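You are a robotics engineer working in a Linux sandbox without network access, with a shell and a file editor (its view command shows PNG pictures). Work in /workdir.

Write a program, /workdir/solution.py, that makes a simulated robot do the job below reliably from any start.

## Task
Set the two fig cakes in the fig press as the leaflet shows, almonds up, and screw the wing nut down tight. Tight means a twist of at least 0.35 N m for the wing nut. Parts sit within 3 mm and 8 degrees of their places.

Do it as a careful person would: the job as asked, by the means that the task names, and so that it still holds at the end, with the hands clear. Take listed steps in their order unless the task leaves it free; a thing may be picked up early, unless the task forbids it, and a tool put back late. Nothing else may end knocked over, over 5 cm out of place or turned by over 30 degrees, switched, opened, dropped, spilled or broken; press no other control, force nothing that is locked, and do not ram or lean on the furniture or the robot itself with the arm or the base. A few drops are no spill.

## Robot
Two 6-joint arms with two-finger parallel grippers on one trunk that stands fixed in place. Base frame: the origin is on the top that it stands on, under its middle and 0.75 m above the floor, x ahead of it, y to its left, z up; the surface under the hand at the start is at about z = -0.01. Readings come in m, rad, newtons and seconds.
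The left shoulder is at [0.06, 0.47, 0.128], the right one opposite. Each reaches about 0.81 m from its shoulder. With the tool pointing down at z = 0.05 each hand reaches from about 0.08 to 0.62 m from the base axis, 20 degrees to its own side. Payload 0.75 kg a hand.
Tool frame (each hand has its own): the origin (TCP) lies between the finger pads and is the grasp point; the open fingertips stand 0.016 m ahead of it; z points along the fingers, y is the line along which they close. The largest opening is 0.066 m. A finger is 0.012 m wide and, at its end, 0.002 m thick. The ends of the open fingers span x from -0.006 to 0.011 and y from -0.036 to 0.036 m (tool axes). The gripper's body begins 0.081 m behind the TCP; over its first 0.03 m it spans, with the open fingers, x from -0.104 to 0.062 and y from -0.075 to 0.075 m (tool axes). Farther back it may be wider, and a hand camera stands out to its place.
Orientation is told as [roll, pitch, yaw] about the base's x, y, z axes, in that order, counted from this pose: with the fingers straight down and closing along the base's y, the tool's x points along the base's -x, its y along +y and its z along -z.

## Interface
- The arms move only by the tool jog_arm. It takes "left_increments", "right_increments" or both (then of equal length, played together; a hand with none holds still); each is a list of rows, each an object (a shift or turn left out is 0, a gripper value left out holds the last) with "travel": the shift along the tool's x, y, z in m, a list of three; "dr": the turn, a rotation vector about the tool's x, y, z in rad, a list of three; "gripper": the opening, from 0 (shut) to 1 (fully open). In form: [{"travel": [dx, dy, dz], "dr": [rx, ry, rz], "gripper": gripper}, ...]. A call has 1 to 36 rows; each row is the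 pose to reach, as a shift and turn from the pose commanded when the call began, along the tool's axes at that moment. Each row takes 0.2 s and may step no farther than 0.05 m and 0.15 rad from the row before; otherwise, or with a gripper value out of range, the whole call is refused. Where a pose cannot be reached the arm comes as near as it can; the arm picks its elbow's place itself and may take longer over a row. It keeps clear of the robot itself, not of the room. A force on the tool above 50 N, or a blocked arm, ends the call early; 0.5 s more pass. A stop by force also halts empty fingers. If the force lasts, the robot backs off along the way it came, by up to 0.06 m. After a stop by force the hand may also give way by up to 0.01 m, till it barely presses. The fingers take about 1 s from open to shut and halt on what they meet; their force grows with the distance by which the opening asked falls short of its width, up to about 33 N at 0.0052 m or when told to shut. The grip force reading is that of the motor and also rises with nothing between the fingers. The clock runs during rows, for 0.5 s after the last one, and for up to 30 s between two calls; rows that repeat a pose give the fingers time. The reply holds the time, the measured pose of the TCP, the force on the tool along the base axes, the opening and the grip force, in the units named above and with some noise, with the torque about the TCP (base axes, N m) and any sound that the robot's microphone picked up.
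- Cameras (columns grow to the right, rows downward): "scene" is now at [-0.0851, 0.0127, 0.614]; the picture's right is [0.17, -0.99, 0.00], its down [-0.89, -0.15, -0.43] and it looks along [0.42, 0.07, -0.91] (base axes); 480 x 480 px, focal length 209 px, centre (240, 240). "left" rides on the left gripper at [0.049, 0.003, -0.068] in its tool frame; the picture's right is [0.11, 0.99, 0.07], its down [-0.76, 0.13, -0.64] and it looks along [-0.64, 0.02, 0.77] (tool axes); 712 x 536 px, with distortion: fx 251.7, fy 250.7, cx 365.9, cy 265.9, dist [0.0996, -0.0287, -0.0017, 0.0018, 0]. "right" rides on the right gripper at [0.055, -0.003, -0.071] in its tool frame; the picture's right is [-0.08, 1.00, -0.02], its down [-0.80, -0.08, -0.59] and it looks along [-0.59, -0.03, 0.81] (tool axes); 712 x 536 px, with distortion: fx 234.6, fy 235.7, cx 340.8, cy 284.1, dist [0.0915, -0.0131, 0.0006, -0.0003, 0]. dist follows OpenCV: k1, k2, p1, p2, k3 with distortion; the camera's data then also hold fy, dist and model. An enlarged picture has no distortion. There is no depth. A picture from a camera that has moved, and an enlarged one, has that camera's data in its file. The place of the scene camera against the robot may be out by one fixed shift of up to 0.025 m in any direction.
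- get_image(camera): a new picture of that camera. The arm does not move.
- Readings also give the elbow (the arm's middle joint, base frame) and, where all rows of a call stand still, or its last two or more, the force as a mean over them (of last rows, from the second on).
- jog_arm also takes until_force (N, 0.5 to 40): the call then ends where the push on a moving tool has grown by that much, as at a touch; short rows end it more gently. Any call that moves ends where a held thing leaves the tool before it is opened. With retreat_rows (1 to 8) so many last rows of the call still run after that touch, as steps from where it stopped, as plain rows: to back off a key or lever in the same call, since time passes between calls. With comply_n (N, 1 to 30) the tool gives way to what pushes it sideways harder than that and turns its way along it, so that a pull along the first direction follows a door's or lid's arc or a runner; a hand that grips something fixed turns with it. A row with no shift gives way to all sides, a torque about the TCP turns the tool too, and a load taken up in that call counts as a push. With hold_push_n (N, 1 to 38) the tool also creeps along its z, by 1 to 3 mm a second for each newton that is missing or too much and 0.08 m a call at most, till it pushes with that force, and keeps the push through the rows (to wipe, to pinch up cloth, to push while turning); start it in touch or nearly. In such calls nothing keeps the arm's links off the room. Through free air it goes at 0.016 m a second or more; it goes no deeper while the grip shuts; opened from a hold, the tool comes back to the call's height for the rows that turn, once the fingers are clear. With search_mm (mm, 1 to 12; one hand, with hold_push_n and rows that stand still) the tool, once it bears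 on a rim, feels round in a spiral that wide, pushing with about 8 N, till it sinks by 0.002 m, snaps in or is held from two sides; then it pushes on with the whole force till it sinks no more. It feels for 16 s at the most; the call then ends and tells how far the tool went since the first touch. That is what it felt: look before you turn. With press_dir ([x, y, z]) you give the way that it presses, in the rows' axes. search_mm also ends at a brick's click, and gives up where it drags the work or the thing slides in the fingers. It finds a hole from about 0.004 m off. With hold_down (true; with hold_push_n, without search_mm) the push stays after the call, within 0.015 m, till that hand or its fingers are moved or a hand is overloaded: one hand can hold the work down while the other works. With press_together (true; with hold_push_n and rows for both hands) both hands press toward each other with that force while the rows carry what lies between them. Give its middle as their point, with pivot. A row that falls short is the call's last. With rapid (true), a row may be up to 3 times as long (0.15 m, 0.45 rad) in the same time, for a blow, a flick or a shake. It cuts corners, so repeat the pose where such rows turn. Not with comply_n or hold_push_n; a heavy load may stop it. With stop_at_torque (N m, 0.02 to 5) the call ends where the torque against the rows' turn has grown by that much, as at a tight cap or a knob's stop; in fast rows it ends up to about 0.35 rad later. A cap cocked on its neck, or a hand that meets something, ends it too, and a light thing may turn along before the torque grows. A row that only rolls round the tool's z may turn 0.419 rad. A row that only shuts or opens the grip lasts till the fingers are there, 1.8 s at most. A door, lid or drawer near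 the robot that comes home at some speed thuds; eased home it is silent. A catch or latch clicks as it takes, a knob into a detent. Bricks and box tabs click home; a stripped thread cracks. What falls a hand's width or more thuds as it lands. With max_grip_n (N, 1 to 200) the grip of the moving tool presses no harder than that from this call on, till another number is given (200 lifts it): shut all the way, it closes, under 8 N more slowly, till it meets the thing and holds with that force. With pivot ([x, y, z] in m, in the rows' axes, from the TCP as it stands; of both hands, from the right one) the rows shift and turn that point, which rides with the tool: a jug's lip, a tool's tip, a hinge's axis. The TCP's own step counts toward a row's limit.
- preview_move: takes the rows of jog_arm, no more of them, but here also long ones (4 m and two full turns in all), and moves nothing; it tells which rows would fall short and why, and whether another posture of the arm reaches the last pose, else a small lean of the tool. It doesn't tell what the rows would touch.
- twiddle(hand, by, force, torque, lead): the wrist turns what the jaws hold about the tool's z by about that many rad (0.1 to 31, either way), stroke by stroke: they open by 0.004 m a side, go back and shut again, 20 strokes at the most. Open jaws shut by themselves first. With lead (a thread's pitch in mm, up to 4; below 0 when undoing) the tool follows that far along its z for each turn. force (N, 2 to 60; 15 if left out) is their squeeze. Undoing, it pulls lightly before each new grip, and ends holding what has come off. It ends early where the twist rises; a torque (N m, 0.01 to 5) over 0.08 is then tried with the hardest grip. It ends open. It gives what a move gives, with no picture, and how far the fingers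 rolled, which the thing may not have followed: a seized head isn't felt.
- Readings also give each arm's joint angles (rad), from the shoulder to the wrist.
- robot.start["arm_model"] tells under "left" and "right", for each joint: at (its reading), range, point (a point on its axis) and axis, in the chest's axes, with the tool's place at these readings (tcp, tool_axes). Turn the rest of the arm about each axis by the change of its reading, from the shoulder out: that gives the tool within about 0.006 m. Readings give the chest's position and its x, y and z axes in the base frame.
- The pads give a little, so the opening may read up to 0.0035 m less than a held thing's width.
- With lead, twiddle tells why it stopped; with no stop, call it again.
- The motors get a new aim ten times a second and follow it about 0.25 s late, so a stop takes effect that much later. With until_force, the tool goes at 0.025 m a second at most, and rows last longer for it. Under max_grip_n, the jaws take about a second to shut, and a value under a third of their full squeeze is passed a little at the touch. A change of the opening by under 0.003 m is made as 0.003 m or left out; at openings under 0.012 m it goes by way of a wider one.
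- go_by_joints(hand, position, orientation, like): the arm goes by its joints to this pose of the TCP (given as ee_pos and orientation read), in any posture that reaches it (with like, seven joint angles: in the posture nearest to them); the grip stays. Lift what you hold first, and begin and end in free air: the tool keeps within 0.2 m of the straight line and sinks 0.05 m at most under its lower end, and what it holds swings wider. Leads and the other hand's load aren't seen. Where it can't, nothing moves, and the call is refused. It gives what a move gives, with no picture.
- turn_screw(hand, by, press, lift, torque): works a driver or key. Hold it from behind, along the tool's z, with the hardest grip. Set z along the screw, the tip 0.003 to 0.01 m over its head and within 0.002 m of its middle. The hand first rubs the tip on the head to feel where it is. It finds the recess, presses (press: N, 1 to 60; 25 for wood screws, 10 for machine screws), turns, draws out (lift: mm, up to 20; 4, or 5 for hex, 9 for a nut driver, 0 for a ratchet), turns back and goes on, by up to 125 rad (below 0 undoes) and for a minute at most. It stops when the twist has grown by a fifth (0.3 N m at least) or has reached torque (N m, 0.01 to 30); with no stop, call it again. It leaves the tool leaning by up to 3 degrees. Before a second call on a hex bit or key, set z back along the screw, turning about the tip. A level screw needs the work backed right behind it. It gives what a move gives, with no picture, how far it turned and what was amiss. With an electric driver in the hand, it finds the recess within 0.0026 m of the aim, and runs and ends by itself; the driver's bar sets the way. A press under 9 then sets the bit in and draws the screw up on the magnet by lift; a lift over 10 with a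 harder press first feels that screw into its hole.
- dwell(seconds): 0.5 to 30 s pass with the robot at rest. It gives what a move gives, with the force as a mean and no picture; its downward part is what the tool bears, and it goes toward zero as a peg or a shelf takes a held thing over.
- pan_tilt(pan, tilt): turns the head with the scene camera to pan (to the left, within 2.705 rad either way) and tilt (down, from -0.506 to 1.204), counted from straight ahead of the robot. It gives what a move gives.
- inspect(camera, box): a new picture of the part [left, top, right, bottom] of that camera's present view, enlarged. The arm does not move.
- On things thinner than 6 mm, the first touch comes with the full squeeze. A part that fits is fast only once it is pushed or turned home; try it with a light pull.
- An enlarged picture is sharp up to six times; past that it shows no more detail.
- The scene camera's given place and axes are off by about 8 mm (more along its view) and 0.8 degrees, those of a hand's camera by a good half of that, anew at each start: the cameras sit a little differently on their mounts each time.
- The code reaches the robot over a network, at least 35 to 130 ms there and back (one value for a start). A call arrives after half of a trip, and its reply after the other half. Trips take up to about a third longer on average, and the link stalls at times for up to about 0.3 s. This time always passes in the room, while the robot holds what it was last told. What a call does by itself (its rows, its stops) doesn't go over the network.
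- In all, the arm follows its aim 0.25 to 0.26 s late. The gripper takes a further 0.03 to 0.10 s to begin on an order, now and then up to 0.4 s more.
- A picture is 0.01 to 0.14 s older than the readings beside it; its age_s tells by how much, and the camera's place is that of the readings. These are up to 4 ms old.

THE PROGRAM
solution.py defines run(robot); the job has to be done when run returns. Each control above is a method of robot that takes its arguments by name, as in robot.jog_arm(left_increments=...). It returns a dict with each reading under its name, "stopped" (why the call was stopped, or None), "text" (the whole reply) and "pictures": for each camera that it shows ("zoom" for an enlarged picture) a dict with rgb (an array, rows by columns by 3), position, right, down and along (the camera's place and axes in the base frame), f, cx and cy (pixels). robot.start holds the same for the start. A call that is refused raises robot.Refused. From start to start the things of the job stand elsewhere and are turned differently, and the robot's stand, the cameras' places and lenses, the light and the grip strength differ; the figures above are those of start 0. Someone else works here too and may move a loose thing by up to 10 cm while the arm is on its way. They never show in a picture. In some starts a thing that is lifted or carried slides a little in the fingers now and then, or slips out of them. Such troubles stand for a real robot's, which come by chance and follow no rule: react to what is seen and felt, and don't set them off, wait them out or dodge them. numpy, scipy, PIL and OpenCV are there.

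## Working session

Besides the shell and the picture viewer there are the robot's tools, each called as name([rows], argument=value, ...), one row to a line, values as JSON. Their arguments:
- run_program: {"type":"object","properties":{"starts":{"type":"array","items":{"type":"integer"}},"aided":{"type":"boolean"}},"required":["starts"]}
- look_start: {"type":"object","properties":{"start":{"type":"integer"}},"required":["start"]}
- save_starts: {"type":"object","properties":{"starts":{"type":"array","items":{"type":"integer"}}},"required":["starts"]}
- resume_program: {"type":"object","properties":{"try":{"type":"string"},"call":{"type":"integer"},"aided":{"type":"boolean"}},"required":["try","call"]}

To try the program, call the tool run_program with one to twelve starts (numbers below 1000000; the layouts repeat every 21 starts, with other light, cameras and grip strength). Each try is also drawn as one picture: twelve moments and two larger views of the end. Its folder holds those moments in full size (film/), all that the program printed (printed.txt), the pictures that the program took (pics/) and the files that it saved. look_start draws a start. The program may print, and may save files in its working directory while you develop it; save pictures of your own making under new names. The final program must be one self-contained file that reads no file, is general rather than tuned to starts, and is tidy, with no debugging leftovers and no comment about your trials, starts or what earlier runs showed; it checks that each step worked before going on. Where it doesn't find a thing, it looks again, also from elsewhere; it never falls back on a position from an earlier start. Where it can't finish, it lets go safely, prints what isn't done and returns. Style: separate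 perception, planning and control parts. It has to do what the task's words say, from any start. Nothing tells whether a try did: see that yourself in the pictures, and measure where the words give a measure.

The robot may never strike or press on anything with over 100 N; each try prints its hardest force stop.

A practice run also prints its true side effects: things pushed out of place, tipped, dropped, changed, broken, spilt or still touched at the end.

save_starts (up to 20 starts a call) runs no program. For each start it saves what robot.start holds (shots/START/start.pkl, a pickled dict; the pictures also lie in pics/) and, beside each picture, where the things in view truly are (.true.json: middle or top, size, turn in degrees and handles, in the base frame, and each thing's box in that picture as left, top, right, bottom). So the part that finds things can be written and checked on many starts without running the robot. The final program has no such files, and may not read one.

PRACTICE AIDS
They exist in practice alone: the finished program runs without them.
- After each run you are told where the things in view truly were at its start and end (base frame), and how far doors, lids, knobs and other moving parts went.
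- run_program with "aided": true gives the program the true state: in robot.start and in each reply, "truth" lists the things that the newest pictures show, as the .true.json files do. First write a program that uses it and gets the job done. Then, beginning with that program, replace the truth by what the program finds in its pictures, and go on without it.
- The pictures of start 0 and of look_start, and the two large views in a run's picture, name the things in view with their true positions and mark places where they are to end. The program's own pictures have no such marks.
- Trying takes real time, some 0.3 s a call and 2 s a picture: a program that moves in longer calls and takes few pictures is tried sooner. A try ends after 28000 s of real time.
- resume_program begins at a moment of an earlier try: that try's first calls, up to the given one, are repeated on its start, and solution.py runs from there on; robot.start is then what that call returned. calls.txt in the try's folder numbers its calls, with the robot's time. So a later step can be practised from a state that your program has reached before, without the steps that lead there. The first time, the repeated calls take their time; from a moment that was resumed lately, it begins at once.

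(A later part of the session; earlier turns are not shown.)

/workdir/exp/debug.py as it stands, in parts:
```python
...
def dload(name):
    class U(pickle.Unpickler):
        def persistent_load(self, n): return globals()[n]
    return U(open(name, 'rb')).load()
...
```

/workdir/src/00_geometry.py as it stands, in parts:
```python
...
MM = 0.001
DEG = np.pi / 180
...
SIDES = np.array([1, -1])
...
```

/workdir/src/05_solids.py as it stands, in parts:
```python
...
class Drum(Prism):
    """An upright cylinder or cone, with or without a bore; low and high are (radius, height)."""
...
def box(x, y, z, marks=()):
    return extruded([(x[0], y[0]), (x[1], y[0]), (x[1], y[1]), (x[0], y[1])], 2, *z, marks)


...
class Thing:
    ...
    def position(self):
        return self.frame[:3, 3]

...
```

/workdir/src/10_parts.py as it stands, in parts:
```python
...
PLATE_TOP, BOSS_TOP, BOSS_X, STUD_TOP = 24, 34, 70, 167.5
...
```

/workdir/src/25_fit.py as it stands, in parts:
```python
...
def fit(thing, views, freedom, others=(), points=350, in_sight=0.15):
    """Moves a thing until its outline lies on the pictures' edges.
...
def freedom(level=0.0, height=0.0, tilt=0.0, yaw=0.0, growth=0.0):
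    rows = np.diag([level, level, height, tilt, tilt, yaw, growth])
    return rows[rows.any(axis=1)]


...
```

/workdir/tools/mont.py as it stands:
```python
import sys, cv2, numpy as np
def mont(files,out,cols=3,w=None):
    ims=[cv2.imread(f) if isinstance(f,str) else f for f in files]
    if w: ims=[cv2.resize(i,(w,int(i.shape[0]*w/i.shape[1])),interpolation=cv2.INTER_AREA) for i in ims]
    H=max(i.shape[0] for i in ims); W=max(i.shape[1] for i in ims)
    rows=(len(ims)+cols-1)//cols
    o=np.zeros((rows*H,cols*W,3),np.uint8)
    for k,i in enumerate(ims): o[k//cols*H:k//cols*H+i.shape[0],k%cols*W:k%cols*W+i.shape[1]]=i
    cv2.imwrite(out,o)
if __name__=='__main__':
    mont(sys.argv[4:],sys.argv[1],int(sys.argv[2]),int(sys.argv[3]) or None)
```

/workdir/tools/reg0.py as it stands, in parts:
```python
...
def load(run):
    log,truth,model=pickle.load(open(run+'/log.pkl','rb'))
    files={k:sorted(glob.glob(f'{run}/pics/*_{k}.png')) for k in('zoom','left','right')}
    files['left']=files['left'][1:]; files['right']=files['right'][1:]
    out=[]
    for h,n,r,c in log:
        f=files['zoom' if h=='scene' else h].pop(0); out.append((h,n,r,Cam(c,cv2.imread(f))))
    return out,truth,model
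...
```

```bash
cd /workdir && cat src/50_control.py src/55_cameras.py src/60_skills.py
```

```text
# ======================================================================================
# Control: one arm
# ======================================================================================

class Arm:
    """Moves one arm to true poses, making up for its errors, its sag and its friction.

    Each joint is aimed past its wanted angle by its sag and, in the way that it moves, its
    friction. What error the readings still show is trimmed out: in height by the whole arm,
    sideways by the wrist alone, whose joints stick least.
    """

    MOST_ROWS = 36
    HELD_UP = 2.8 * MM

    def __init__(self, robot, hand):
        self.robot, self.hand = robot, hand
        self.told = self.kin = Kinematics(robot.start["arm_model"][hand], robot.start["chest position"])
        self.load = None
        self.parked = False
        self._read(robot.start)
        self._start_afresh()

    def _read(self, reply):
        self.reply = reply
        rotation = Rotation.from_euler("xyz", self.reading("orientation")).as_matrix() @ TOOL_DOWN
        self.angles = self.told.solve(pose(self.reading("ee_pos"), rotation))

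    def _start_afresh(self):
        self.wanted = self.aim = self.angles
        self.way, self.wrist_trim, self.height_trim = np.zeros(6), np.zeros(6), 0.0

    def reading(self, name):
        return np.array(self.reply[f"{self.hand}_{name}"])

    @property
    def tool(self):
        return self.kin.tool(self.angles)

    @property
    def goal(self):
        """The true pose that the tool was last sent to."""
        return self.kin.tool(self.wanted)

    @property
    def width(self):
        return float(self.reading("grip_width"))

    def riders(self):
        """The hand and its load, in the tool's frame."""
        return [Thing("hand", hand_shape(self.width), pose())] + [self.load] * (self.load is not None)

    def points(self):
        """Points all over the hand and its load, in the tool's frame."""
        return np.vstack([hand_points(self.width)] + [
            load.outward(skin(load.solids, 12) / MM) for load in self.riders()[1:]])

    def _aim_for(self, wanted):
        self.way = np.clip(self.way + (wanted - self.wanted) / 0.002, -1, 1)
        self.wanted = wanted
        tool = self.told.tool(wanted)
        lever = np.linalg.norm((tool[:3, 3] - 0.15 * tool[:3, 2] - self.told.shoulder)[:2])
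        sag = np.array([0, -38 * lever, -10, 0, 0, 0]) * 1e-3
        friction = np.array([2, 26 * lever, 5, 0.5, 1.5, 1.5]) * 1e-3
        trimmed = self.told.solve(raised(tool, self.height_trim))
        trimmed = wanted if np.isnan(trimmed).any() else trimmed
        return trimmed + sag + self.way * friction + self.wrist_trim

    def _call(self, control, **arguments):
        try:
            self._read(getattr(self.robot, control)(**arguments))
        except self.robot.Refused as refusal:
            raise Trouble(f"the {self.hand} arm refused: {refusal}") from refusal

    def _jog(self, rows, **options):
        self._call("jog_arm", **{f"{self.hand}_increments": rows}, **options)

    def play(self, path, **options):
        """Runs through joint angles, one to a row; tells why the call was stopped, if it was."""
        begin, self.parked = inverse(self.told.tool(self.aim)), False
        aims = np.array([self._aim_for(wanted) for wanted in path])
        self._jog([{"travel": step[:3, 3].tolist(), "dr": turn_vector(step[:3, :3]).tolist()}
                   for step in begin @ self.told.tool(aims)], **options)
        self.aim = aims[-1]
        if self.reply["stopped"]:
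            self._start_afresh()
        return self.reply["stopped"]

    def jump(self, target):
        """Goes through free air by the robot's own planner; after that the aim is known exactly."""
        self._start_afresh()
        self.aim = self._aim_for(self.kin.solve(target))
        told = self.told.tool(self.aim)
        orientation = Rotation.from_matrix(told[:3, :3] @ TOOL_DOWN).as_euler("xyz")
        self._call("go_by_joints", hand=self.hand, position=told[:3, 3].tolist(),
                   orientation=orientation.tolist())

    def follow(self, path, pace=0.03):
        """Goes along a list of joint angles, easing in and out; pace is the longest row."""
        path = np.vstack([self.wanted, path])
        tools = self.kin.tool(path)
        steps = inverse(tools[:-1]) @ tools[1:]
        effort = np.maximum(np.linalg.norm(steps[:, :3, 3], axis=1) / pace,
                            np.linalg.norm(turn_vector(steps[:, :3, :3]), axis=1) / 0.11)
        along = np.concatenate([[0], np.cumsum(effort + 1e-9)])
        calls = int(along[-1] // (self.MOST_ROWS - 4)) + 1
        for begin, end in itertools.pairwise(np.linspace(0, along[-1], calls + 1)):
            count = int(np.ceil(end - begin + min(2, end - begin)))
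            speed = np.minimum(np.minimum(np.arange(count), np.arange(count)[::-1]) + 1, 3)
            marks = begin + (end - begin) * np.cumsum(speed) / speed.sum()
            stopped = self.play(np.stack([np.interp(marks, along, column) for column in path.T], axis=1))
            if stopped or np.linalg.norm(self.miss()) > 25 * MM:
                self._start_afresh()
                raise Trouble(f"the {self.hand} arm was stopped: {stopped or 'it fell short'}")

    def swing(self, target):
        """Turns all joints evenly until the tool is at a pose."""
        self.follow(np.linspace(self.wanted, self.kin.solve(target), 13)[1:], pace=0.035)

    def slide(self, target, pace=0.012):
        """Goes straight to a pose."""
        step = inverse(self.goal) @ target
        shares = np.linspace(0, 1, 13)[1:, None]
        turns = Rotation.from_rotvec(shares * turn_vector(step[:3, :3])).as_matrix()
        path = self.kin.solve(self.goal @ pose(shares * step[:3, 3], turns))
        if self.kin.spare(path).min() < 0:
            raise Trouble(f"the {self.hand} arm does not reach")
        self.follow(path, pace)

    def miss(self):
        return self.goal[:3, 3] - self.tool[:3, 3]

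    def trim(self, sideways=0.7, upward=0.7):
        """Takes a share of the present miss into the aim of the moves to come."""
        swings = (self.kin.tool(self.angles + 1e-4 * np.eye(6)[3:5])[:, :3, 3] - self.tool[:3, 3]) / 1e-4
        change = np.linalg.solve(np.vstack([swings, UP]).T, self.miss() * (sideways, sideways, upward))
        self.wrist_trim[3:5] = np.clip(self.wrist_trim[3:5] + change[:2], -0.03, 0.03)
        self.height_trim = np.clip(self.height_trim + change[2], -15 * MM, 15 * MM)

    def approach(self, target, free, within=0.5 * MM):
        """Comes down to a pose in ever shorter steps, trimming after each.

        Above the height `free` over the pose nothing can be in the way; below, it feels for that.
        """
        gap = max(self.goal[2, 3] - target[2, 3], free + 10 * MM)
        self.slide(raised(target, gap))
        for _ in range(60):
            guarded = gap <= free + 1e-6
            aligned = np.linalg.norm(self.miss()[:2]) < within
            if not guarded:
                gap = max(free, gap - np.clip((gap - free) / 2, 4 * MM, 25 * MM))
            else:
                gap = max(0, gap - (4 * MM if aligned or gap > 7 * MM else 1 * MM))
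            self.slide(raised(target, gap))
            if guarded and -self.miss()[2] > self.HELD_UP + 1 * MM:
                raise Trouble(f"something is in the way of the {self.hand} hand")
            self.trim()
            if gap == 0:
                return

    def press_down(self, target, gentle=0.0):
        """Sinks toward a pose until it is there or is held up; tells how high over it the tool is."""
        start = self.goal[2, 3] - target[2, 3]
        gap = start
        while gap > 0:
            gap = max(0, gap - (2 * MM if start - gap < gentle else 4 * MM))
            self.slide(raised(target, gap))
            if -self.miss()[2] > self.HELD_UP:
                break
            self.trim(sideways=0.4, upward=0.2 * (abs(self.miss()[2]) < 1.2 * MM))
        return self.tool[2, 3] - target[2, 3]

    def rise(self, height):
        """Goes straight up, in short steps at first."""
        start = self.goal
        for gap in (*[gap for gap in np.array([3, 7, 13, 22]) * MM if gap < height], height):
            self.slide(raised(start, gap))
            self.trim(sideways=0.5, upward=0.3)

    def rest(self):
        self._call("dwell", seconds=0.5)

    def open_to(self, width):
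        self._jog([{"gripper": float(np.clip(width / OPENING, 0, 1))}] * 2)
        self.load = None

    def grip(self, force):
        self._jog([{"gripper": 0.0}] * 4, max_grip_n=force)


# ======================================================================================
# Control: taking pictures
# ======================================================================================

class Cameras:
    """Takes pictures and, once there is a calibration, gives them their cameras' true poses."""

    TILE = 100

    def __init__(self, robot):
        self.robot = robot
        self.calibration = None
        self.lenses = {}

    def picture(self, camera):
        self.lenses[camera] = self.robot.get_image(camera=camera)["pictures"][camera]
        return View(self.lenses[camera])

    def _enlarged(self, camera, box):
        return View(self.robot.inspect(camera=camera, box=[int(edge) for edge in box])["pictures"]["zoom"])

    def scene_tiles(self, area):
        """Enlarged pictures of the scene camera that together cover an area of the table."""
        whole = View(self.lenses["scene"], self.calibration and self.calibration.scene_camera)
        pixels = whole.project(np.array(list(itertools.product(*np.transpose(area), (-0.01, 0.04)))))[0]
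        low, high = np.maximum(pixels.min(axis=0), 0), np.minimum(pixels.max(axis=0), whole.size)
        starts = [np.linspace(a, b - self.TILE, int((b - a - 6) // (self.TILE - 6)) + 1)
                  for a, b in zip(low, high)]
        corners = np.clip(list(itertools.product(*starts)), 0, whole.size - self.TILE).astype(int)
        ground = whole.project(np.mgrid[(*(slice(a, b, 30j) for a, b in np.transpose(area)),
                                         slice(-0.01, 0.04, 2j))].reshape(3, -1).T)[0]
        tiles = [self._enlarged("scene", [*corner, *corner + self.TILE]) for corner in corners
                 if np.all((ground > corner) & (ground < corner + self.TILE), axis=1).any()]
        return self.from_scene(tiles)

    def from_scene(self, views):
        for view in views if self.calibration else ():
            view.frame = self.calibration.scene_camera
        return views

    def on_hand(self, hand):
        """A hand's camera, in the tool's frame."""
        return View(self.lenses[hand], self.calibration.mount(hand))

    def close_up(self, arm, points, border):
        """An enlarged picture, by an arm's camera, of some points and a border around them."""
        arm.rest()
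        camera = self.on_hand(arm.hand)
        around = border * np.vstack([camera.frame[:3, :2].T, -camera.frame[:3, :2].T])
        pixels = camera.project((carry(inverse(arm.tool), points)[:, None] + around).reshape(-1, 3))[0]
        low, high = np.clip([pixels.min(axis=0), pixels.max(axis=0)], 0, camera.size)
        half = camera.size * max(np.max((high - low) / camera.size), 1 / 6) / 2
        middle = np.clip((low + high) / 2, half, camera.size - half)
        view = self._enlarged(arm.hand, [*middle - half, *middle + half])
        view.frame = self.calibration.hand_camera(arm.hand, self.calibration.angles_at(arm.hand, view))
        return view


# ======================================================================================
# Control: looking at, taking and leaving parts
# ======================================================================================

GRIP_FORCES = {"mould": 25, "cake": 4.5, "follower": 25, "bar": 200, "spring": 20, "washer": 20, "nut": 25}

# Postures for the calibration: bearing from the shoulder toward the middle (degrees), distance
# (m), and the tool's turn, lean and roll (degrees).
CALIBRATION_POSTURES = [(65, 0.3, 0, -20, 0), (75, 0.46, 0, 0, 0), (55, 0.42, 70, -10, -10),
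                        (75, 0.36, 150, 0, 0), (60, 0.22, 60, 10, -15), (80, 0.25, -40, 20, 15),
                        (55, 0.34, -90, -20, 0), (70, 0.47, -160, -20, 0), (70, 0.5, -60, 5, 15)]


class Worker:
    """Both arms, the cameras and what is known of the table."""

    def __init__(self, robot):
        self.arms = {hand: Arm(robot, hand) for hand in HANDS}
        self.cameras = Cameras(robot)
        self.world = None

    def planner(self, thing):
        return Planner(self.world, {hand: arm.kin for hand, arm in self.arms.items()}, thing)

    def park(self, arm):
        if arm.parked:
            return
        home = pose(arm.kin.shoulder * (1, 1, 0) + (0.18, 0, 0.33), TOOL_DOWN)
        if self.world:
            self.travel(arm, home)
        else:
            out = (arm.tool[:3, 3] - arm.kin.shoulder) * (1, 1, 0)
            back = min(0.3 - np.linalg.norm(out), 0) * unit(out)
            arm.slide(raised(shifted(arm.tool, back), 0.33 - arm.tool[2, 3]), pace=0.03)
        arm.jump(home)
        arm.parked = True

    def take_turn(self, hand):
        """Gets the other arm out of the way."""
        for arm in self.arms.values():
            if arm.hand != hand:
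                self.park(arm)
        return self.arms[hand]

    def travel(self, arm, tool, relief=None):
        arm.wrist_trim[:], arm.height_trim = 0, max(arm.height_trim, 0)
        arm.follow(route(arm.kin, arm.wanted, tool, relief or Relief(self.world), arm.points()))

    def calibrate(self, tiles):
        calibration = Calibration({hand: arm.told for hand, arm in self.arms.items()}, tiles)
        for hand, arm in self.arms.items():
            side = np.sign(arm.kin.shoulder[1])
            arm.open_to(OPENING)
            for bearing, distance, spin, lean, roll in CALIBRATION_POSTURES:
                facing = about(2, -side * bearing * DEG)
                leaning = about(2, side * spin * DEG) @ about(0, side * roll * DEG) @ about(1, -lean * DEG)
                arm.swing(pose(arm.kin.shoulder * (1, 1, 0) + facing @ (distance, 0, 0.24),
                               facing @ leaning @ TOOL_DOWN))
                arm.rest()
                calibration.add(hand, arm.angles, self.cameras.picture(hand))
            self.park(arm)
            if calibration.matched(hand) < 5:
                raise Trouble(f"the {hand} hand's camera could not be calibrated")
        calibration.polish()
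        self.cameras.calibration = calibration
        for hand, arm in self.arms.items():
            arm.kin = calibration.true_arm(hand)
        return calibration.table

    def neighbours(self, thing):
        return [other for other in self.world.things if other is not thing and other.kind in (*HOLDS, "base")
                and np.linalg.norm(other.middle() - thing.middle()) < 0.2]

    def look(self, arm, thing, tool, border=12 * MM, count=2):
        """Pictures of a thing from places near a tool pose."""
        relief, views = Relief(self.world), []
        for place in viewpoints(arm.kin, tool, self.cameras.on_hand(arm.hand), thing, arm.riders(),
                                self.neighbours(thing), relief, arm.points())[-count:]:
            self.travel(arm, place, relief)
            views.append(self.cameras.close_up(arm, thing.corners(), border))
            views[-1].riders = [rider.at(arm.tool @ rider.frame) for rider in arm.riders()]
        return views

    def refit(self, thing, views, doubt, least=0.35):
        """The thing as pictures show it; the doubt is widened once if it does not fit at first."""
        found = fit(thing, views, doubt, self.neighbours(thing))
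        if found.quality < least + 0.1:
            found = max(found, fit(thing, views, 2.5 * doubt, self.neighbours(thing)), key=lambda t: t.quality)
        if found.quality < least:
            raise Trouble(f"the {thing.kind} is not where it was expected")
        return found

    def see_load(self, arm):
        """Finds how the load sits in the fingers now."""
        view = self.cameras.close_up(arm, carry(arm.tool, arm.load.corners()), 10 * MM)
        view.frame = self.cameras.calibration.mount(arm.hand)
        view.riders = arm.riders()[:1]
        doubt = np.diag([1 * MM, 0.3 * MM, 0.6 * MM, 0.5 * DEG, 2 * DEG, 0.7 * DEG, 0])[:6]
        found = fit(arm.load, [view], doubt)
        slipped = fit(arm.load, [view], doubt * [[4], [1], [8], [2], [6], [2]])
        if slipped.quality > found.quality + 0.04:
            found = fit(slipped, [view], doubt)
        if found.quality < 0.3:
            raise Trouble(f"the {found.kind} is not seen in the {arm.hand} hand")
        arm.load = found

    def take(self, arm, thing, grasp):
        tool = thing.frame @ grasp.frame
        over = thing.corners()[:, 2].max() - carry(tool, hand_points(grasp.opening))[:, 2].min()
        self.travel(arm, raised(tool, over + 15 * MM))
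        arm.open_to(grasp.opening)
        arm.approach(tool, free=over + 3 * MM)
        arm.grip(GRIP_FORCES[thing.kind])
        if not -5 * MM < arm.width - grasp.width < 3 * MM:
            arm.open_to(grasp.opening)
            raise Trouble(f"the fingers did not close on the {thing.kind}")
        arm.load = thing.at(shifted(inverse(arm.tool) @ thing.frame, (0, -(inverse(arm.tool) @ tool)[1, 3], 0)))
        self.world.loose.remove(thing)
        arm.rise(20 * MM)
        self.see_load(arm)

    def tool_for(self, arm, seat):
        """The tool's pose that leaves the load at a seat."""
        load = arm.load.at(seat.frame)
        roomy = replace(seat, drop=seat.drop + 2 * MM)
        return self.planner(load).best_tool(arm.hand, roomy, Grasp(inverse(arm.load.frame), arm.width))

    def let_go(self, arm):
        """Opens the fingers, and tells where the load then is."""
        thing = arm.load.at(arm.tool @ arm.load.frame)
        if arm.miss()[2] < -1.5 * MM:
            arm.height_trim -= arm.miss()[2] + 0.5 * MM
            arm.slide(arm.goal)
        arm.open_to(min(arm.width + 13 * MM, OPENING))
        self.world.loose.append(thing)
        arm.rise(25 * MM)
        return thing

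    def set_down(self, arm, seat):
        """Leaves the load on the table."""
        self.travel(arm, raised(self.tool_for(arm, seat), 20 * MM))
        self.see_load(arm)
        tool = self.tool_for(arm, seat)
        self.travel(arm, raised(tool, 20 * MM))
        arm.approach(raised(tool, 5 * MM), free=3 * MM, within=2 * MM)
        ends_at = arm.load.at(tool @ arm.load.frame)
        fall = ends_at.middle()[2] - arm.load.at(seat.frame).middle()[2]
        arm.press_down(raised(tool, -1.5 * MM * (fall < 0.5 * MM)), gentle=10 * MM)
        self.let_go(arm).frame = raised(ends_at.frame, -fall)
```

```bash
cd /workdir && cat src/80_job.py exp/debug.py; cat build.sh
```

```text
# ======================================================================================
# The job
# ======================================================================================

# The order in which parts are looked for, and how high over the table they are kept (mm).
STORED_AT = {"bar": 0, "mould": 0, "cake": 10, "follower": 0, "nut": 8, "washer": 20, "spring": 8}


class Job(Worker):
    TRIES = 8

    def prepare(self):
        for arm in self.arms.values():
            self.park(arm)
        whole = self.cameras.picture("scene")
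        tiles = self.cameras.scene_tiles(World.AREA)
        self.world = World(self.calibrate(tiles))
        self.cameras.from_scene([whole, *tiles])
        self.world.find_leaflet(whole)
        top = TopView(tiles, self.world.table)
        self.world.find_base(top)
        if not self.world.press:
            raise Trouble("the press was not found")
        for kind, level in STORED_AT.items():
            self.world.find_parts(top, kind, self.missing(kind), World.AREA, rests(kind)[:1], level)
        self.world.find_board(top, "fig board", ["cake"])
        self.world.find_board(top, "peg board", ["spring", "washer", "nut"])

    def missing(self, kind):
        needed = sum(len(places) for name, places, *_ in STEPS if name == kind)
        return needed - sum(thing.kind == kind for thing in self.world.things)

    def locate(self, arm, thing, tool):
        doubt = np.vstack([freedom(level=2 * MM, height=1 * MM, yaw=3 * DEG),
                           along_sight(thing, self.cameras.calibration.scene_camera, 4 * MM)])
        arm.open_to(OPENING)
        thing.frame = self.refit(thing, self.look(arm, thing, raised(tool, 45 * MM), 20 * MM), doubt).frame

    def aim_at_seat(self, arm, step, x):
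        """Looks at what will guide the load, and tells the seat as this arm's camera sees it."""
        world, kind = self.world, step[0]
        seat = seat_on(world.base, step, x)
        tool = raised(self.tool_for(arm, replace(seat, drop=max(seat.drop, 0))), 20 * MM)
        doubt = freedom(level=1.5 * MM, height=1 * MM)
        if kind == "mould":
            boss = replace(world.base, solids=[SHAPES["base"][1 if x > 0 else 2]])
            views = self.look(arm, boss, tool, 45 * MM)
            world.move_press(self.refit(world.base, views, freedom(1.5 * MM, 1 * MM, yaw=0.5 * DEG)))
            return seat_on(world.base, step, x)
        if x:
            guide = min((thing for thing in world.press if thing.kind == "mould"),
                        key=lambda thing: np.linalg.norm(thing.position - seat.frame[:3, 3]))
            found = self.refit(guide, self.look(arm, guide, tool), doubt)
            return replace(seat, frame=shifted(seat.frame, found.middle() - world.base.outward((x, 0, 48))))
        tip = replace(world.base, kind="stud", solids=STUD_TIP)
        found = self.refit(tip, self.look(arm, tip, tool), doubt)
        return replace(seat, frame=shifted(seat.frame, found.position - tip.position))

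    def insert(self, arm, step, x):
        seat = self.aim_at_seat(arm, step, x)
        for _ in range(2):
            tool = self.tool_for(arm, seat)
            fall = arm.load.at(tool @ arm.load.frame).middle()[2] - arm.load.at(seat.frame).middle()[2]
            entry = raised(tool, seat.entry - fall)
            self.travel(arm, raised(entry, 20 * MM))
            if _ == 0:
                self.see_load(arm)
        arm.approach(raised(entry, 1.5 * MM), free=7 * MM, within=0.4 * MM)
        if step[0] == "nut":
            return self.screw(arm, seat, entry)
        left = arm.press_down(raised(tool, -1.5 * MM * (fall < 0.5 * MM)), gentle=8 * MM)
        if left > 5 * MM:
            raise Trouble(f"the {step[0]} did not go in")
        thing = self.let_go(arm)
        thing.frame = shifted(thing.frame, thing.at(seat.frame).middle() - thing.middle())
        self.check(arm, thing, seat)

    def check(self, arm, thing, seat):
        self.travel(arm, arm.goal)
        arm.open_to(OPENING)
        found = self.refit(thing, self.look(arm, thing, arm.goal), freedom(1 * MM, 1.5 * MM, 1.5 * DEG, 3 * DEG))
        thing.frame = found.frame
        off = found.middle() - thing.at(seat.frame).middle()
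        if np.linalg.norm(off) > 3 * MM:
            raise Trouble(f"the {thing.kind} does not sit in its place")
        self.world.loose.remove(thing)
        self.world.press.append(thing)

    def fill(self, step, x):
        for _ in range(4):
            seat = seat_on(self.world.base, step, x)
            side = np.sign(seat.frame[1, 3] - self.world.base.position[1])
            thing = max((thing for thing in self.world.loose if thing.kind == step[0]),
                        key=lambda thing: side * thing.position[1])
            move = self.planner(thing).next_move(seat)
            arm = self.take_turn(move.hand)
            self.locate(arm, thing, thing.frame @ move.grasp.frame)
            move = self.planner(thing).next_move(seat, [move.hand])
            self.take(arm, thing, move.grasp)
            if move.seat is seat:
                return self.insert(arm, step, x)
            self.set_down(arm, move.seat)

    def screw(self, arm, seat, entry):
        raise Trouble("stop")

    def work(self):
        self.prepare()
        for step in STEPS:
            for x in step[1]:
                self.fill(step, x)


def run(robot):
    Job(robot).work()


# ---- development harness ----
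import pickle, time, sys, traceback, functools
np.set_printoptions(precision=1, suppress=True, linewidth=200)
DBG = dict(n=0, calls=0, depth=0, fits=[], t0=time.time())
def log(*a): print('%4d' % DBG['calls'], ' ' * DBG['depth'], *a, flush=True)
def dpose(a, b):
    return 'd=%s r=%s' % ((b.middle() - a.middle()) / MM, turn_vector(b.frame[:3, :3] @ a.frame[:3, :3].T) / DEG)
def ddraw(v, t, others):
    im = (255 * (v.rgb[..., ::-1] / 255.) ** 0.8).astype(np.uint8).copy()
    p, _ = t.outline(v.eye, max(1.0, t.radius() / MM / 25)); px, s = v.project(p)
    for o in list(others) + v.riders: s &= ~o.hides(p, v.eye)
    for u in px[s]: cv2.circle(im, tuple(int(x) for x in np.round(u * 16)), 18, (0, 255, 0), -1, cv2.LINE_AA, 4)
    return im
def lean_view(v):
    w = copy.copy(v); w.__dict__.pop('slopes', None); w.rgb = cv2.imencode('.jpg', v.rgb, [1, 95])[1]; return w
def install():
    G = globals(); fit0 = fit
    def fit1(thing, views, freedom, others=(), **k):
        out = fit0(thing, views, freedom, others, **k)
        if views[0].size[0] > 500 and thing.kind != 'fingers' and not k:
            DBG['n'] += 1
            log('fit#%d %s q=%.2f %s' % (DBG['n'], thing.kind, out.quality, dpose(thing, out)))
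            cv2.imwrite('f%03d.jpg' % DBG['n'], np.hstack([cv2.resize(ddraw(v, out, [o for o in others if o is not thing]), (712, 536)) for v in views]))
            DBG['fits'].append((DBG['n'], copy.copy(thing), [lean_view(v) for v in views], freedom, [copy.copy(o) for o in others if o is not thing], copy.copy(out)))
        return out
    G['fit'] = fit1
    def wrap_(cls, name, before=None, after=None):
        if not hasattr(cls, name): return
        f = getattr(cls, name)
        def g(self, *a, **k):
            if before: log(name, before(self, *a, **k))
            DBG['depth'] += 1
            try: r = f(self, *a, **k)
            finally: DBG['depth'] -= 1
            if after: log(name, '->', after(self, r))
            return r
        setattr(cls, name, g)
    TR = []
    def trace(self, r):
        s = ' '.join('%.0f:%.1f/%.1f' % t for t in TR); TR.clear(); return '%s | %s F=%s' % ('' if r is None else np.round(r / MM, 1), s, self.reading('force'))
    s0 = Arm.slide
    def s1(self, *a, **k):
        s0(self, *a, **k); m = self.miss() / MM; TR.append((self.goal[2, 3] / MM, np.hypot(*m[:2]), -m[2]))
    Arm.slide = s1
    for n in ('approach', 'press_down', 'rise', 'wiggle'): wrap_(Arm, n, None, trace)
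    wrap_(Arm, 'grip', None, lambda s, r: 'w=%.1f f=%s' % (s.width / MM, s.reading('finger_force')))
    wrap_(Planner, 'next_move', None, lambda s, m: '%s cost %.1f lean %.0f w %.1f to %s' % (m.hand, m.cost, np.degrees(np.arccos(-m.grasp.frame[2, 2])) * np.sign(m.grasp.frame[2, 0]), m.grasp.width / MM, m.seat.frame[:3, 3] / MM))
    wrap_(Job, 'fill', lambda s, step, x: '======== %s %s  t=%.0f cpu=%.0f' % (step[0], x, time.time() - DBG['t0'], time.process_time()) + checkpoint(s, '%s%d' % (step[0], x)))
    wrap_(Job, 'screw', lambda s, *a: checkpoint(s, 'screw', a))
    wrap_(Job, 'recover', lambda s, *a: 'TROUBLE %r %s' % (sys.exc_info()[1] or a, ' '.join('%.0f:%.1f/%.1f' % t for t in TR)))
    wrap_(Job, 'see_load', None, lambda s, r: [(a.load.middle() / MM, a.load.frame[:3, 2] / DEG, 'w', a.width / MM) for a in s.arms.values() if a.load])
    wrap_(Job, 'aim_at_seat', None, lambda s, r: r.frame[:3, 3] / MM)
    for n in ('prepare', 'survey'):
        wrap_(Job, n, None, lambda s, r: 'scale %.3f table %.1f ' % (s.world.scale, s.world.table / MM) + ', '.join('%s %s t%.0f q%.2f' % (t.kind, np.round(t.middle() / MM).astype(int), tilt_of(t.frame) / DEG, t.quality) for t in s.world.things[3:]))
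def checkpoint(job, name, extra=None):
    j = copy.copy(job); j.arms = {h: copy.copy(a) for h, a in job.arms.items()}; j.cameras = copy.copy(job.cameras); j.cameras.robot = None
    for a in j.arms.values(): a.robot = None
    c = j.cameras.calibration = copy.copy(job.cameras.calibration); c.shots = c.matches = c.reference = None
    c.top = View(dict(job.cameras.lenses['scene'], rgb=np.zeros((2, 2, 3))), c.top.frame)
    import io
    class P(pickle.Pickler):
        def persistent_id(self, o): return o.__name__ if isinstance(o, type) and globals().get(o.__name__) is o else None
    with open('ck_%s.pkl' % name, 'wb') as f: P(f).dump((j, [e for e in extra or () if not isinstance(e, Arm)], DBG['calls']))
    return ''
def ddump(o, name):
    class P(pickle.Pickler):
        def persistent_id(self, o): return o.__name__ if isinstance(o, type) and globals().get(o.__name__) is o else None
    with open(name, 'wb') as f: P(f).dump(o)
def dload(name):
    class U(pickle.Unpickler):
        def persistent_load(self, n): return globals()[n]
    return U(open(name, 'rb')).load()
def restore(robot, name):
    job, extra, DBG['calls'] = dload(name); job.cameras.robot = robot
    for a in job.arms.values(): a.robot = robot
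    return job, extra
class Spy:
    def __init__(self, robot): self.r = robot; self.start = robot.start; self.Refused = robot.Refused; self.scene = []
    def __getattr__(self, n):
        def f(**k):
            DBG['calls'] += 1; r = getattr(self.r, n)(**k)
            if k.get('camera') == 'scene':
                for p in r['pictures'].values(): self.scene.append((DBG['calls'], dict(p, rgb=cv2.imencode('.jpg', np.ascontiguousarray(p['rgb'], dtype=np.uint8), [1, 96])[1])))
            odd = {key: v for key, v in r.items() if v and ('sound' in key or 'heard' in key or key == 'stopped' or 'short' in key)}
            if odd: log('!!', n, odd)
            return r
        return f
def main(robot): run_plain(robot)
run_plain = run
def run(robot):
    out = sys.stdout; sys.stdout = open('out.txt', 'w'); install(); spy = Spy(robot)
    try: main(spy)
    except Exception: traceback.print_exc(file=sys.stdout)
    finally:
        log('end t=%.0f cpu=%.0f' % (time.time() - DBG['t0'], time.process_time())); ddump((DBG['fits'], spy.scene), 'fits.pkl'); sys.stdout = out
        print(''.join(l[:160].rstrip() + '\n' for l in open('out.txt').readlines()[-3:]))
#!/bin/bash
cd /workdir; cat src/*.py "$@" > solution.py; python3 -m py_compile solution.py
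```

```bash
cd /workdir && ls runs/012_start5 runs/012_start5/film | head -60; cat runs/012_start8/out.txt | cut -c1-400; cat runs/012_start5/printed.txt | tail -30; cat shots/5/pics/*scene*.true.json | python3 -c "
import json,sys
d=json.load(sys.stdin)
print(type(d))
for t in (d if isinstance(d,list) else d.get('things',d)): print(t)
" | cut -c1-330
```

```text
runs/012_start5:
calls.txt
ck_mould70.pkl
f001.jpg
f002.jpg
f003.jpg
f004.jpg
f005.jpg
f006.jpg
film
film.png
fits.pkl
out.txt
pics
printed.txt
solution.py

runs/012_start5/film:
00_0s.png
01_8s.png
02_29s.png
03_41s.png
04_52s.png
05_64s.png
06_83s.png
07_96s.png
08_108s.png
09_144s.png
10_173s.png
11_190s.png
  85  prepare -> scale 0.947 table -7.5 leaflet [521 389 130] t0 q0.45, fig board [ 151 -184   -3] t0 q0.54, peg board [323 348  -4] t0 q0.57, bar [ 393 -117   -2] t0 q0.86, mould [100 306  16] t0 q0.58, mould [ 314 -149   15] t0 q0.55, cake [ 164 -140   16] t0 q0.72, cake [ 164 -230   16] t0 q0.71, follower [ 301 -239   14] t0 q0.54, follower [172 333  15] t0 q0.49, nut [356 283  11] t0 q0.54, wa
  85  fill ======== mould 70  t=141 cpu=40
  85   next_move -> left cost 0.2 lean 10 w 55.7 to [223.6 136.   13.8]
  92   fit#1 mould q=0.36 d=[-0.4  0.4 -0.5] r=[ 0.  0. -0.]
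  92   fit#2 mould q=0.36 d=[-0.4  0.4 -0.5] r=[ 0.  0. -0.]
  92   next_move -> left cost 0.2 lean 10 w 55.7 to [223.6 136.   13.8]
 104   approach ->  | 330:2.6/4.7 330:2.2/6.9 330:1.5/1.3 330:0.7/1.0 72:1.4/2.4 65:2.4/2.4 61:0.1/0.5 57:0.4/0.6 53:0.9/-0.7 49:0.3/0.2 45:0.4/-0.7 41:0.3/-0.3 37:0.2/0.7 34:0.4/0.3 F=[ 0.9 -1.3  4.9]
 105   grip -> w=0.0 f=16.6
Traceback (most recent call last):
  File "solution.py", line 1842, in run
    try: main(spy)
         ~~~~^^^^^
  File "solution.py", line 1838, in main
    def main(robot): run_plain(robot)
                     ~~~~~~~~~^^^^^^^
  File "solution.py", line 1748, in run
    Job(robot).work()
    ~~~~~~~~~~~~~~~^^
  File "solution.py", line 1744, in work
    self.fill(step, x)
    ~~~~~~~~~^^^^^^^^^
  File "solution.py", line 1783, in g
    try: r = f(self, *a, **k)
             ~^^^^^^^^^^^^^^^
  File "solution.py", line 1732, in fill
    self.take(arm, thing, move.grasp)
    ~~~~~~~~~^^^^^^^^^^^^^^^^^^^^^^^^
  File "solution.py", line 1598, in take
    raise Trouble(f"the fingers did not close on the {thing.kind}")
<run_path>.Trouble: the fingers did not close on the mould
 106  end t=168 cpu=41
    raise Trouble(f"the {step[0]} did not go in")
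<run_path>.Trouble: the mould did not go in
 127  end t=182 cpu=41

<class 'dict'>
{'name': 'press base', 'centre': [0.142, 0.02, 0.076], 'size': [0.248, 0.109, 0.166], 'yaw': -95.0, 'tilt': 0, 'foot_top_z': [-0.007, 0.159], 'box': [204, 213, 283, 259]}
{'name': 'steel mould', 'centre': [0.117, 0.328, 0.016], 'size': [0.058, 0.058, 0.048], 'yaw': -62.0, 'tilt': 0, 'foot_top_z': [-0.007, 0.04], 'box': [141, 222, 164, 243]}
{'name': 'fig cake', 'centre': [0.307, 0.242, 0.017], 'size': [0.05, 0.05, 0.028], 'yaw': -8.0, 'tilt': 0, 'foot_top_z': [0.003, 0.031], 'box': [182, 181, 197, 196]}
{'name': 'wooden follower', 'centre': [0.277, -0.097, 0.015], 'size': [0.051, 0.051, 0.046], 'yaw': -109.0, 'tilt': 0, 'foot_top_z': [-0.007, 0.038], 'box': [272, 195, 287, 214]}
{'name': 'steel mould', 'centre': [0.09, 0.23, 0.016], 'size': [0.058, 0.058, 0.048], 'yaw': -134.0, 'tilt': 0, 'foot_top_z': [-0.007, 0.04], 'box': [168, 232, 190, 254]}
{'name': 'fig cake', 'centre': [0.298, 0.149, 0.017], 'size': [0.05, 0.05, 0.028], 'yaw': 9.0, 'tilt': 0, 'foot_top_z': [0.003, 0.031], 'box': [206, 185, 221, 201]}
{'name': 'wooden follower', 'centre': [0.235, -0.263, 0.015], 'size': [0.051, 0.051, 0.046], 'yaw': -39.0, 'tilt': 0, 'foot_top_z': [-0.007, 0.038], 'box': [318, 210, 338, 228]}
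{'name': 'press bar', 'centre': [0.327, -0.174, 0.001], 'size': [0.198, 0.02, 0.018], 'yaw': -99.0, 'tilt': 0, 'foot_top_z': [-0.007, 0.01], 'box': [274, 188, 329, 206]}
{'name': 'press spring', 'centre': [0.134, -0.173, 0.015], 'size': [0.017, 0.017, 0.03], 'yaw': -115.0, 'tilt': 0, 'foot_top_z': [0.0, 0.03], 'box': [298, 239, 306, 247]}
{'name': 'brass washer', 'centre': [0.133, -0.237, 0.015], 'size': [0.026, 0.025, 0.005], 'yaw': -106.0, 'tilt': 0, 'foot_top_z': [0.012, 0.017], 'box': [317, 242, 326, 250]}
{'name': 'wing nut', 'centre': [0.126, -0.302, 0.013], 'size': [0.054, 0.02, 0.026], 'yaw': -37.0, 'tilt': 0, 'foot_top_z': [0.0, 0.026], 'box': [337, 243, 348, 256]}
{'name': 'stoneware crock', 'centre': [0.415, -0.457, 0.06], 'size': [0.182, 0.182, 0.135], 'yaw': -145.0, 'tilt': 0, 'foot_top_z': [-0.007, 0.128], 'box': [356, 141, 427, 200]}
{'name': 'fig board', 'centre': [0.301, 0.194, -0.002], 'size': [0.162, 0.09, 0.01], 'yaw': -80.0, 'tilt': 0, 'foot_top_z': [-0.007, 0.003], 'box': [181, 183, 225, 206]}
{'name': 'leaflet', 'centre': [0.498, 0.332, 0.121], 'size': [0.407, 0.187, 0.257], 'yaw': -92.0, 'tilt': 0, 'foot_top_z': [-0.007, 0.25], 'box': [97, 70, 231, 176]}
{'name': 'peg board', 'centre': [0.133, -0.237, 0.004], 'size': [0.198, 0.079, 0.024], 'yaw': -91.0, 'tilt': 0, 'foot_top_z': [-0.007, 0.016], 'box': [289, 233, 351, 263]}
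```

```bash
cd /workdir && python3 tools/mont.py pics/m1.jpg 1 1424 runs/012_start5/f004.jpg runs/012_start8/f001.jpg && tail -8 runs/012_start5/calls.txt | cut -c1-400
```

```text
120 184.9 s jog_arm
121 185.7 s jog_arm
122 186.4 s jog_arm
123 187.2 s jog_arm
124 188.0 s jog_arm
125 188.8 s jog_arm
126 189.6 s jog_arm
127 190.4 s jog_arm
```

View /workdir/pics/m1.jpg

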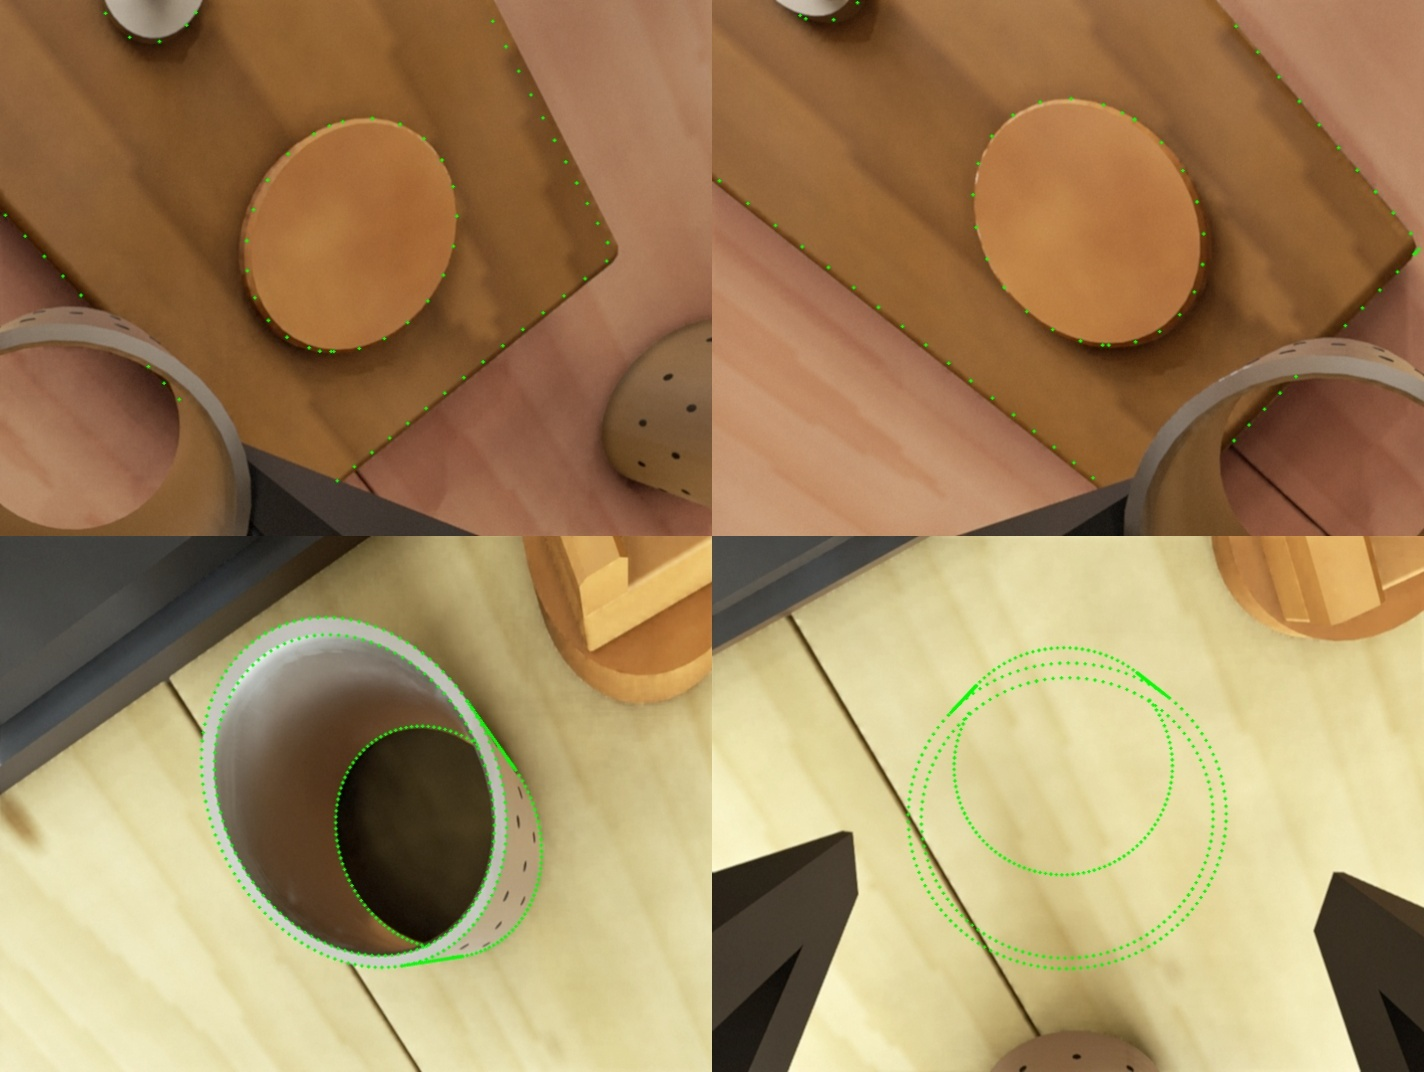

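```bash
cd /workdir && cat > tools/load.py <<'EOF'
"""exec the current sources + debug harness in this namespace"""
import glob
for f in sorted(glob.glob('/workdir/src/*.py')) + ['/workdir/exp/debug.py']:
    exec(compile(open(f).read(), f, 'exec'), globals())
def unlean(v):
    if v.rgb.ndim != 3: v.rgb = cv2.imdecode(v.rgb, 1)
    return v
def fits_of(run):
    fits, scene = dload('/workdir/runs/%s/fits.pkl' % run)
    return {f[0]: (f[1], [unlean(v) for v in f[2]], *f[3:]) for f in fits}, [(n, dict(p, rgb=cv2.imdecode(p['rgb'], 1))) for n, p in scene]
EOF
cat > /tmp/t1.py <<'EOF'
exec(open('/workdir/tools/load.py').read())
F, S = fits_of('012_start5')
t, views, fr, others, out = F[4]
for pt in (24,25,26,27,28,29,30):
    row=[]
    for hw in (54.5,55):
      for bt in (31,32,33,34,35,36):
        solids=[box((-125,125),(-hw,hw),(0,pt)), *[Drum((26.5, pt), (25.3, bt), x=x, foot_shows=False) for x in BOSS_X * SIDES], Drum((11.3, pt), (11.3, pt+5), foot_shows=False)]
        o=fit(replace(out,solids=solids,scale=0.992),views,freedom(1*MM,1*MM,yaw=0.5*DEG),points=900)
        row.append('%.2f/%.1f'%(o.quality,o.position[2]/MM))
    print(pt,*row)
EOF
OMP_NUM_THREADS=1 python3 /tmp/t1.py; python3 - <<'EOF'
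from PIL import Image
im=Image.open('/workdir/runs/012_start5/film/11_190s.png'); print(im.size)
EOF
```

```text
24 0.61/-5.4 0.54/-5.5 0.53/-7.4 0.44/-7.9 0.53/-5.5 0.52/-5.5 0.54/-5.9 0.60/-6.0 0.50/-7.8 0.55/-8.1 0.43/-8.0 0.53/-6.0
25 0.56/-6.3 0.61/-6.4 0.52/-7.2 0.53/-8.4 0.44/-8.7 0.53/-6.4 0.54/-6.9 0.54/-6.9 0.60/-7.0 0.51/-8.8 0.55/-9.1 0.54/-7.0
26 0.53/-7.4 0.55/-7.3 0.61/-7.4 0.54/-7.5 0.53/-9.4 0.53/-7.4 0.52/-8.0 0.53/-7.9 0.54/-7.9 0.60/-8.0 0.51/-9.7 0.55/-10.1
27 0.52/-8.4 0.52/-8.4 0.55/-8.3 0.61/-8.4 0.54/-8.5 0.52/-8.4 0.50/-8.9 0.52/-8.9 0.54/-8.9 0.54/-8.8 0.60/-9.0 0.50/-8.9
28 0.50/-9.4 0.51/-9.4 0.52/-9.4 0.55/-9.3 0.61/-9.4 0.54/-9.4 0.50/-9.9 0.50/-9.9 0.52/-9.9 0.53/-9.9 0.54/-9.8 0.60/-10.0
29 0.52/-10.4 0.50/-10.4 0.51/-10.4 0.54/-10.4 0.55/-10.3 0.61/-10.4 0.51/-10.9 0.50/-10.9 0.51/-10.9 0.52/-10.9 0.54/-10.9 0.56/-10.8
30 0.51/-11.4 0.51/-11.4 0.50/-11.4 0.51/-11.4 0.52/-11.4 0.55/-11.3 0.51/-11.9 0.51/-11.9 0.39/-10.3 0.39/-10.6 0.52/-11.9 0.54/-11.9
(640, 400)
```

View /workdir/runs/012_start5/film/11_190s.png

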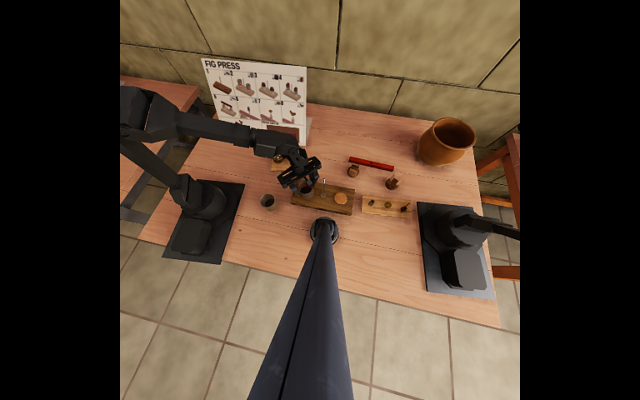

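```bash
cd /workdir && ls shots | tr '\n' ' '; python3 - <<'EOF'
import json,glob,collections
c=collections.Counter()
for f in glob.glob('/workdir/shots/*/pics/*scene*.true.json'):
    d=json.load(open(f))
    for t in d['things']: c[t['name'],t['tilt']]+=1
print(c); print({k:v for k,v in d.items() if k!='things'})
EOF
cat tools/data.py | head -40; cat tools/plantest.py | head -50
```

```text
0 1 10 1050 1051 1052 1053 1054 11 12 13 14 15 16 17 18 19 2 21 22 23 24 25 26 27 28 29 3 30 4 42 43 44 45 46 5 6 7 8 9 Counter({('steel mould', 0): 80, ('fig cake', 0): 80, ('wooden follower', 0): 80, ('press base', 0): 40, ('press bar', 0): 40, ('press spring', 0): 40, ('brass washer', 0): 40, ('wing nut', 0): 40, ('leaflet', 0): 40, ('fig board', 0): 39, ('peg board', 0): 38, ('stoneware crock', 0): 24})
{'time_s': 0.0}
import json,glob,pickle,numpy as np
def truth(n):
    """all things of a layout, merged from all saved starts of it"""
    out=[]
    for d in sorted(glob.glob('/workdir/shots/*')):
        if int(d.split('/')[-1])%21!=n%21: continue
        for c in ('scene','left','right'):
            for t in json.load(open(f'{d}/pics/000_{c}.true.json'))['things']:
                if not any(o['name']==t['name'] and np.linalg.norm(np.subtract(o['centre'],t['centre']))<0.03 for o in out): out.append(t)
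    return out
import sys; sys.path[:0]=['/workdir','/workdir/tools']
from solution import *
import data
N={'press base':'base','steel mould':'mould','fig cake':'cake','wooden follower':'follower','press bar':'bar','press spring':'spring','brass washer':'washer','wing nut':'nut'}
def world_of(n):
    TT=data.truth(n); b=[t for t in TT if t['name']=='press base'][0]; w=World(b['foot_top_z'][0]); w.scale=b['size'][0]/.25
    for t in TT:
        k=N.get(t['name'],t['name']); F=pose(t['centre'][:2]+[t['foot_top_z'][0]],about(2,t['yaw']*DEG))
        if k not in SHAPES: continue
        th=Thing(k,SHAPES[k],F,w.scale)
        if k=='leaflet': th.scale=t['size'][0]/.42; th.frame=F@pose((0,-t['size'][1]/2,0))
        else: w.ground+=list(th.corners())
        if k=='fig board': th.scale=t['size'][0]/.17
        (w.press if k=='base' else w.loose if k in HOLDS else w.fixed).append(th)
    st=pickle.load(open(f'/workdir/shots/{n}/start.pkl','rb'))
    return w,{h:Kinematics(st['arm_model'][h],st['chest position']) for h in HANDS}
if __name__=='__main__':
  for n in map(int,sys.argv[1:]):
    w,kin=world_of(n); out=[]; t0=time.process_time()
    for step in STEPS:
        xs=list(step[1])
        while xs:
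            seats=[seat_on(w.base,step,x) for x in xs]; parts=[t for t in w.loose if t.kind==step[0]]
            th=max(parts,key=lambda t:t.position[1]); i=int(np.argmax([s.frame[1,3] for s in seats]))
            try: m=Planner(w,kin,th).next_move([seats[i]])
            except Trouble as e: out.append(step[0]+' FAIL'); xs.pop(i); w.loose.remove(th); th.frame=seats[i].frame; w.press.append(th); continue
            lean=np.degrees(np.arccos(-m.grasp.frame[2,2]))*np.sign(m.grasp.frame[2,0])
            out.append('%s%s %s%.0f(%.1f)'%(step[0][:3],'' if m.seat is seats[i] else '*',m.hand[0],lean,m.cost)); th.frame=m.seat.frame
            if m.seat is seats[i]: xs.pop(i); w.loose.remove(th); w.press.append(th)
            if len(out)>25: break
    print(n,', '.join(out),'cpu %.0f'%(time.process_time()-t0),flush=True)
```

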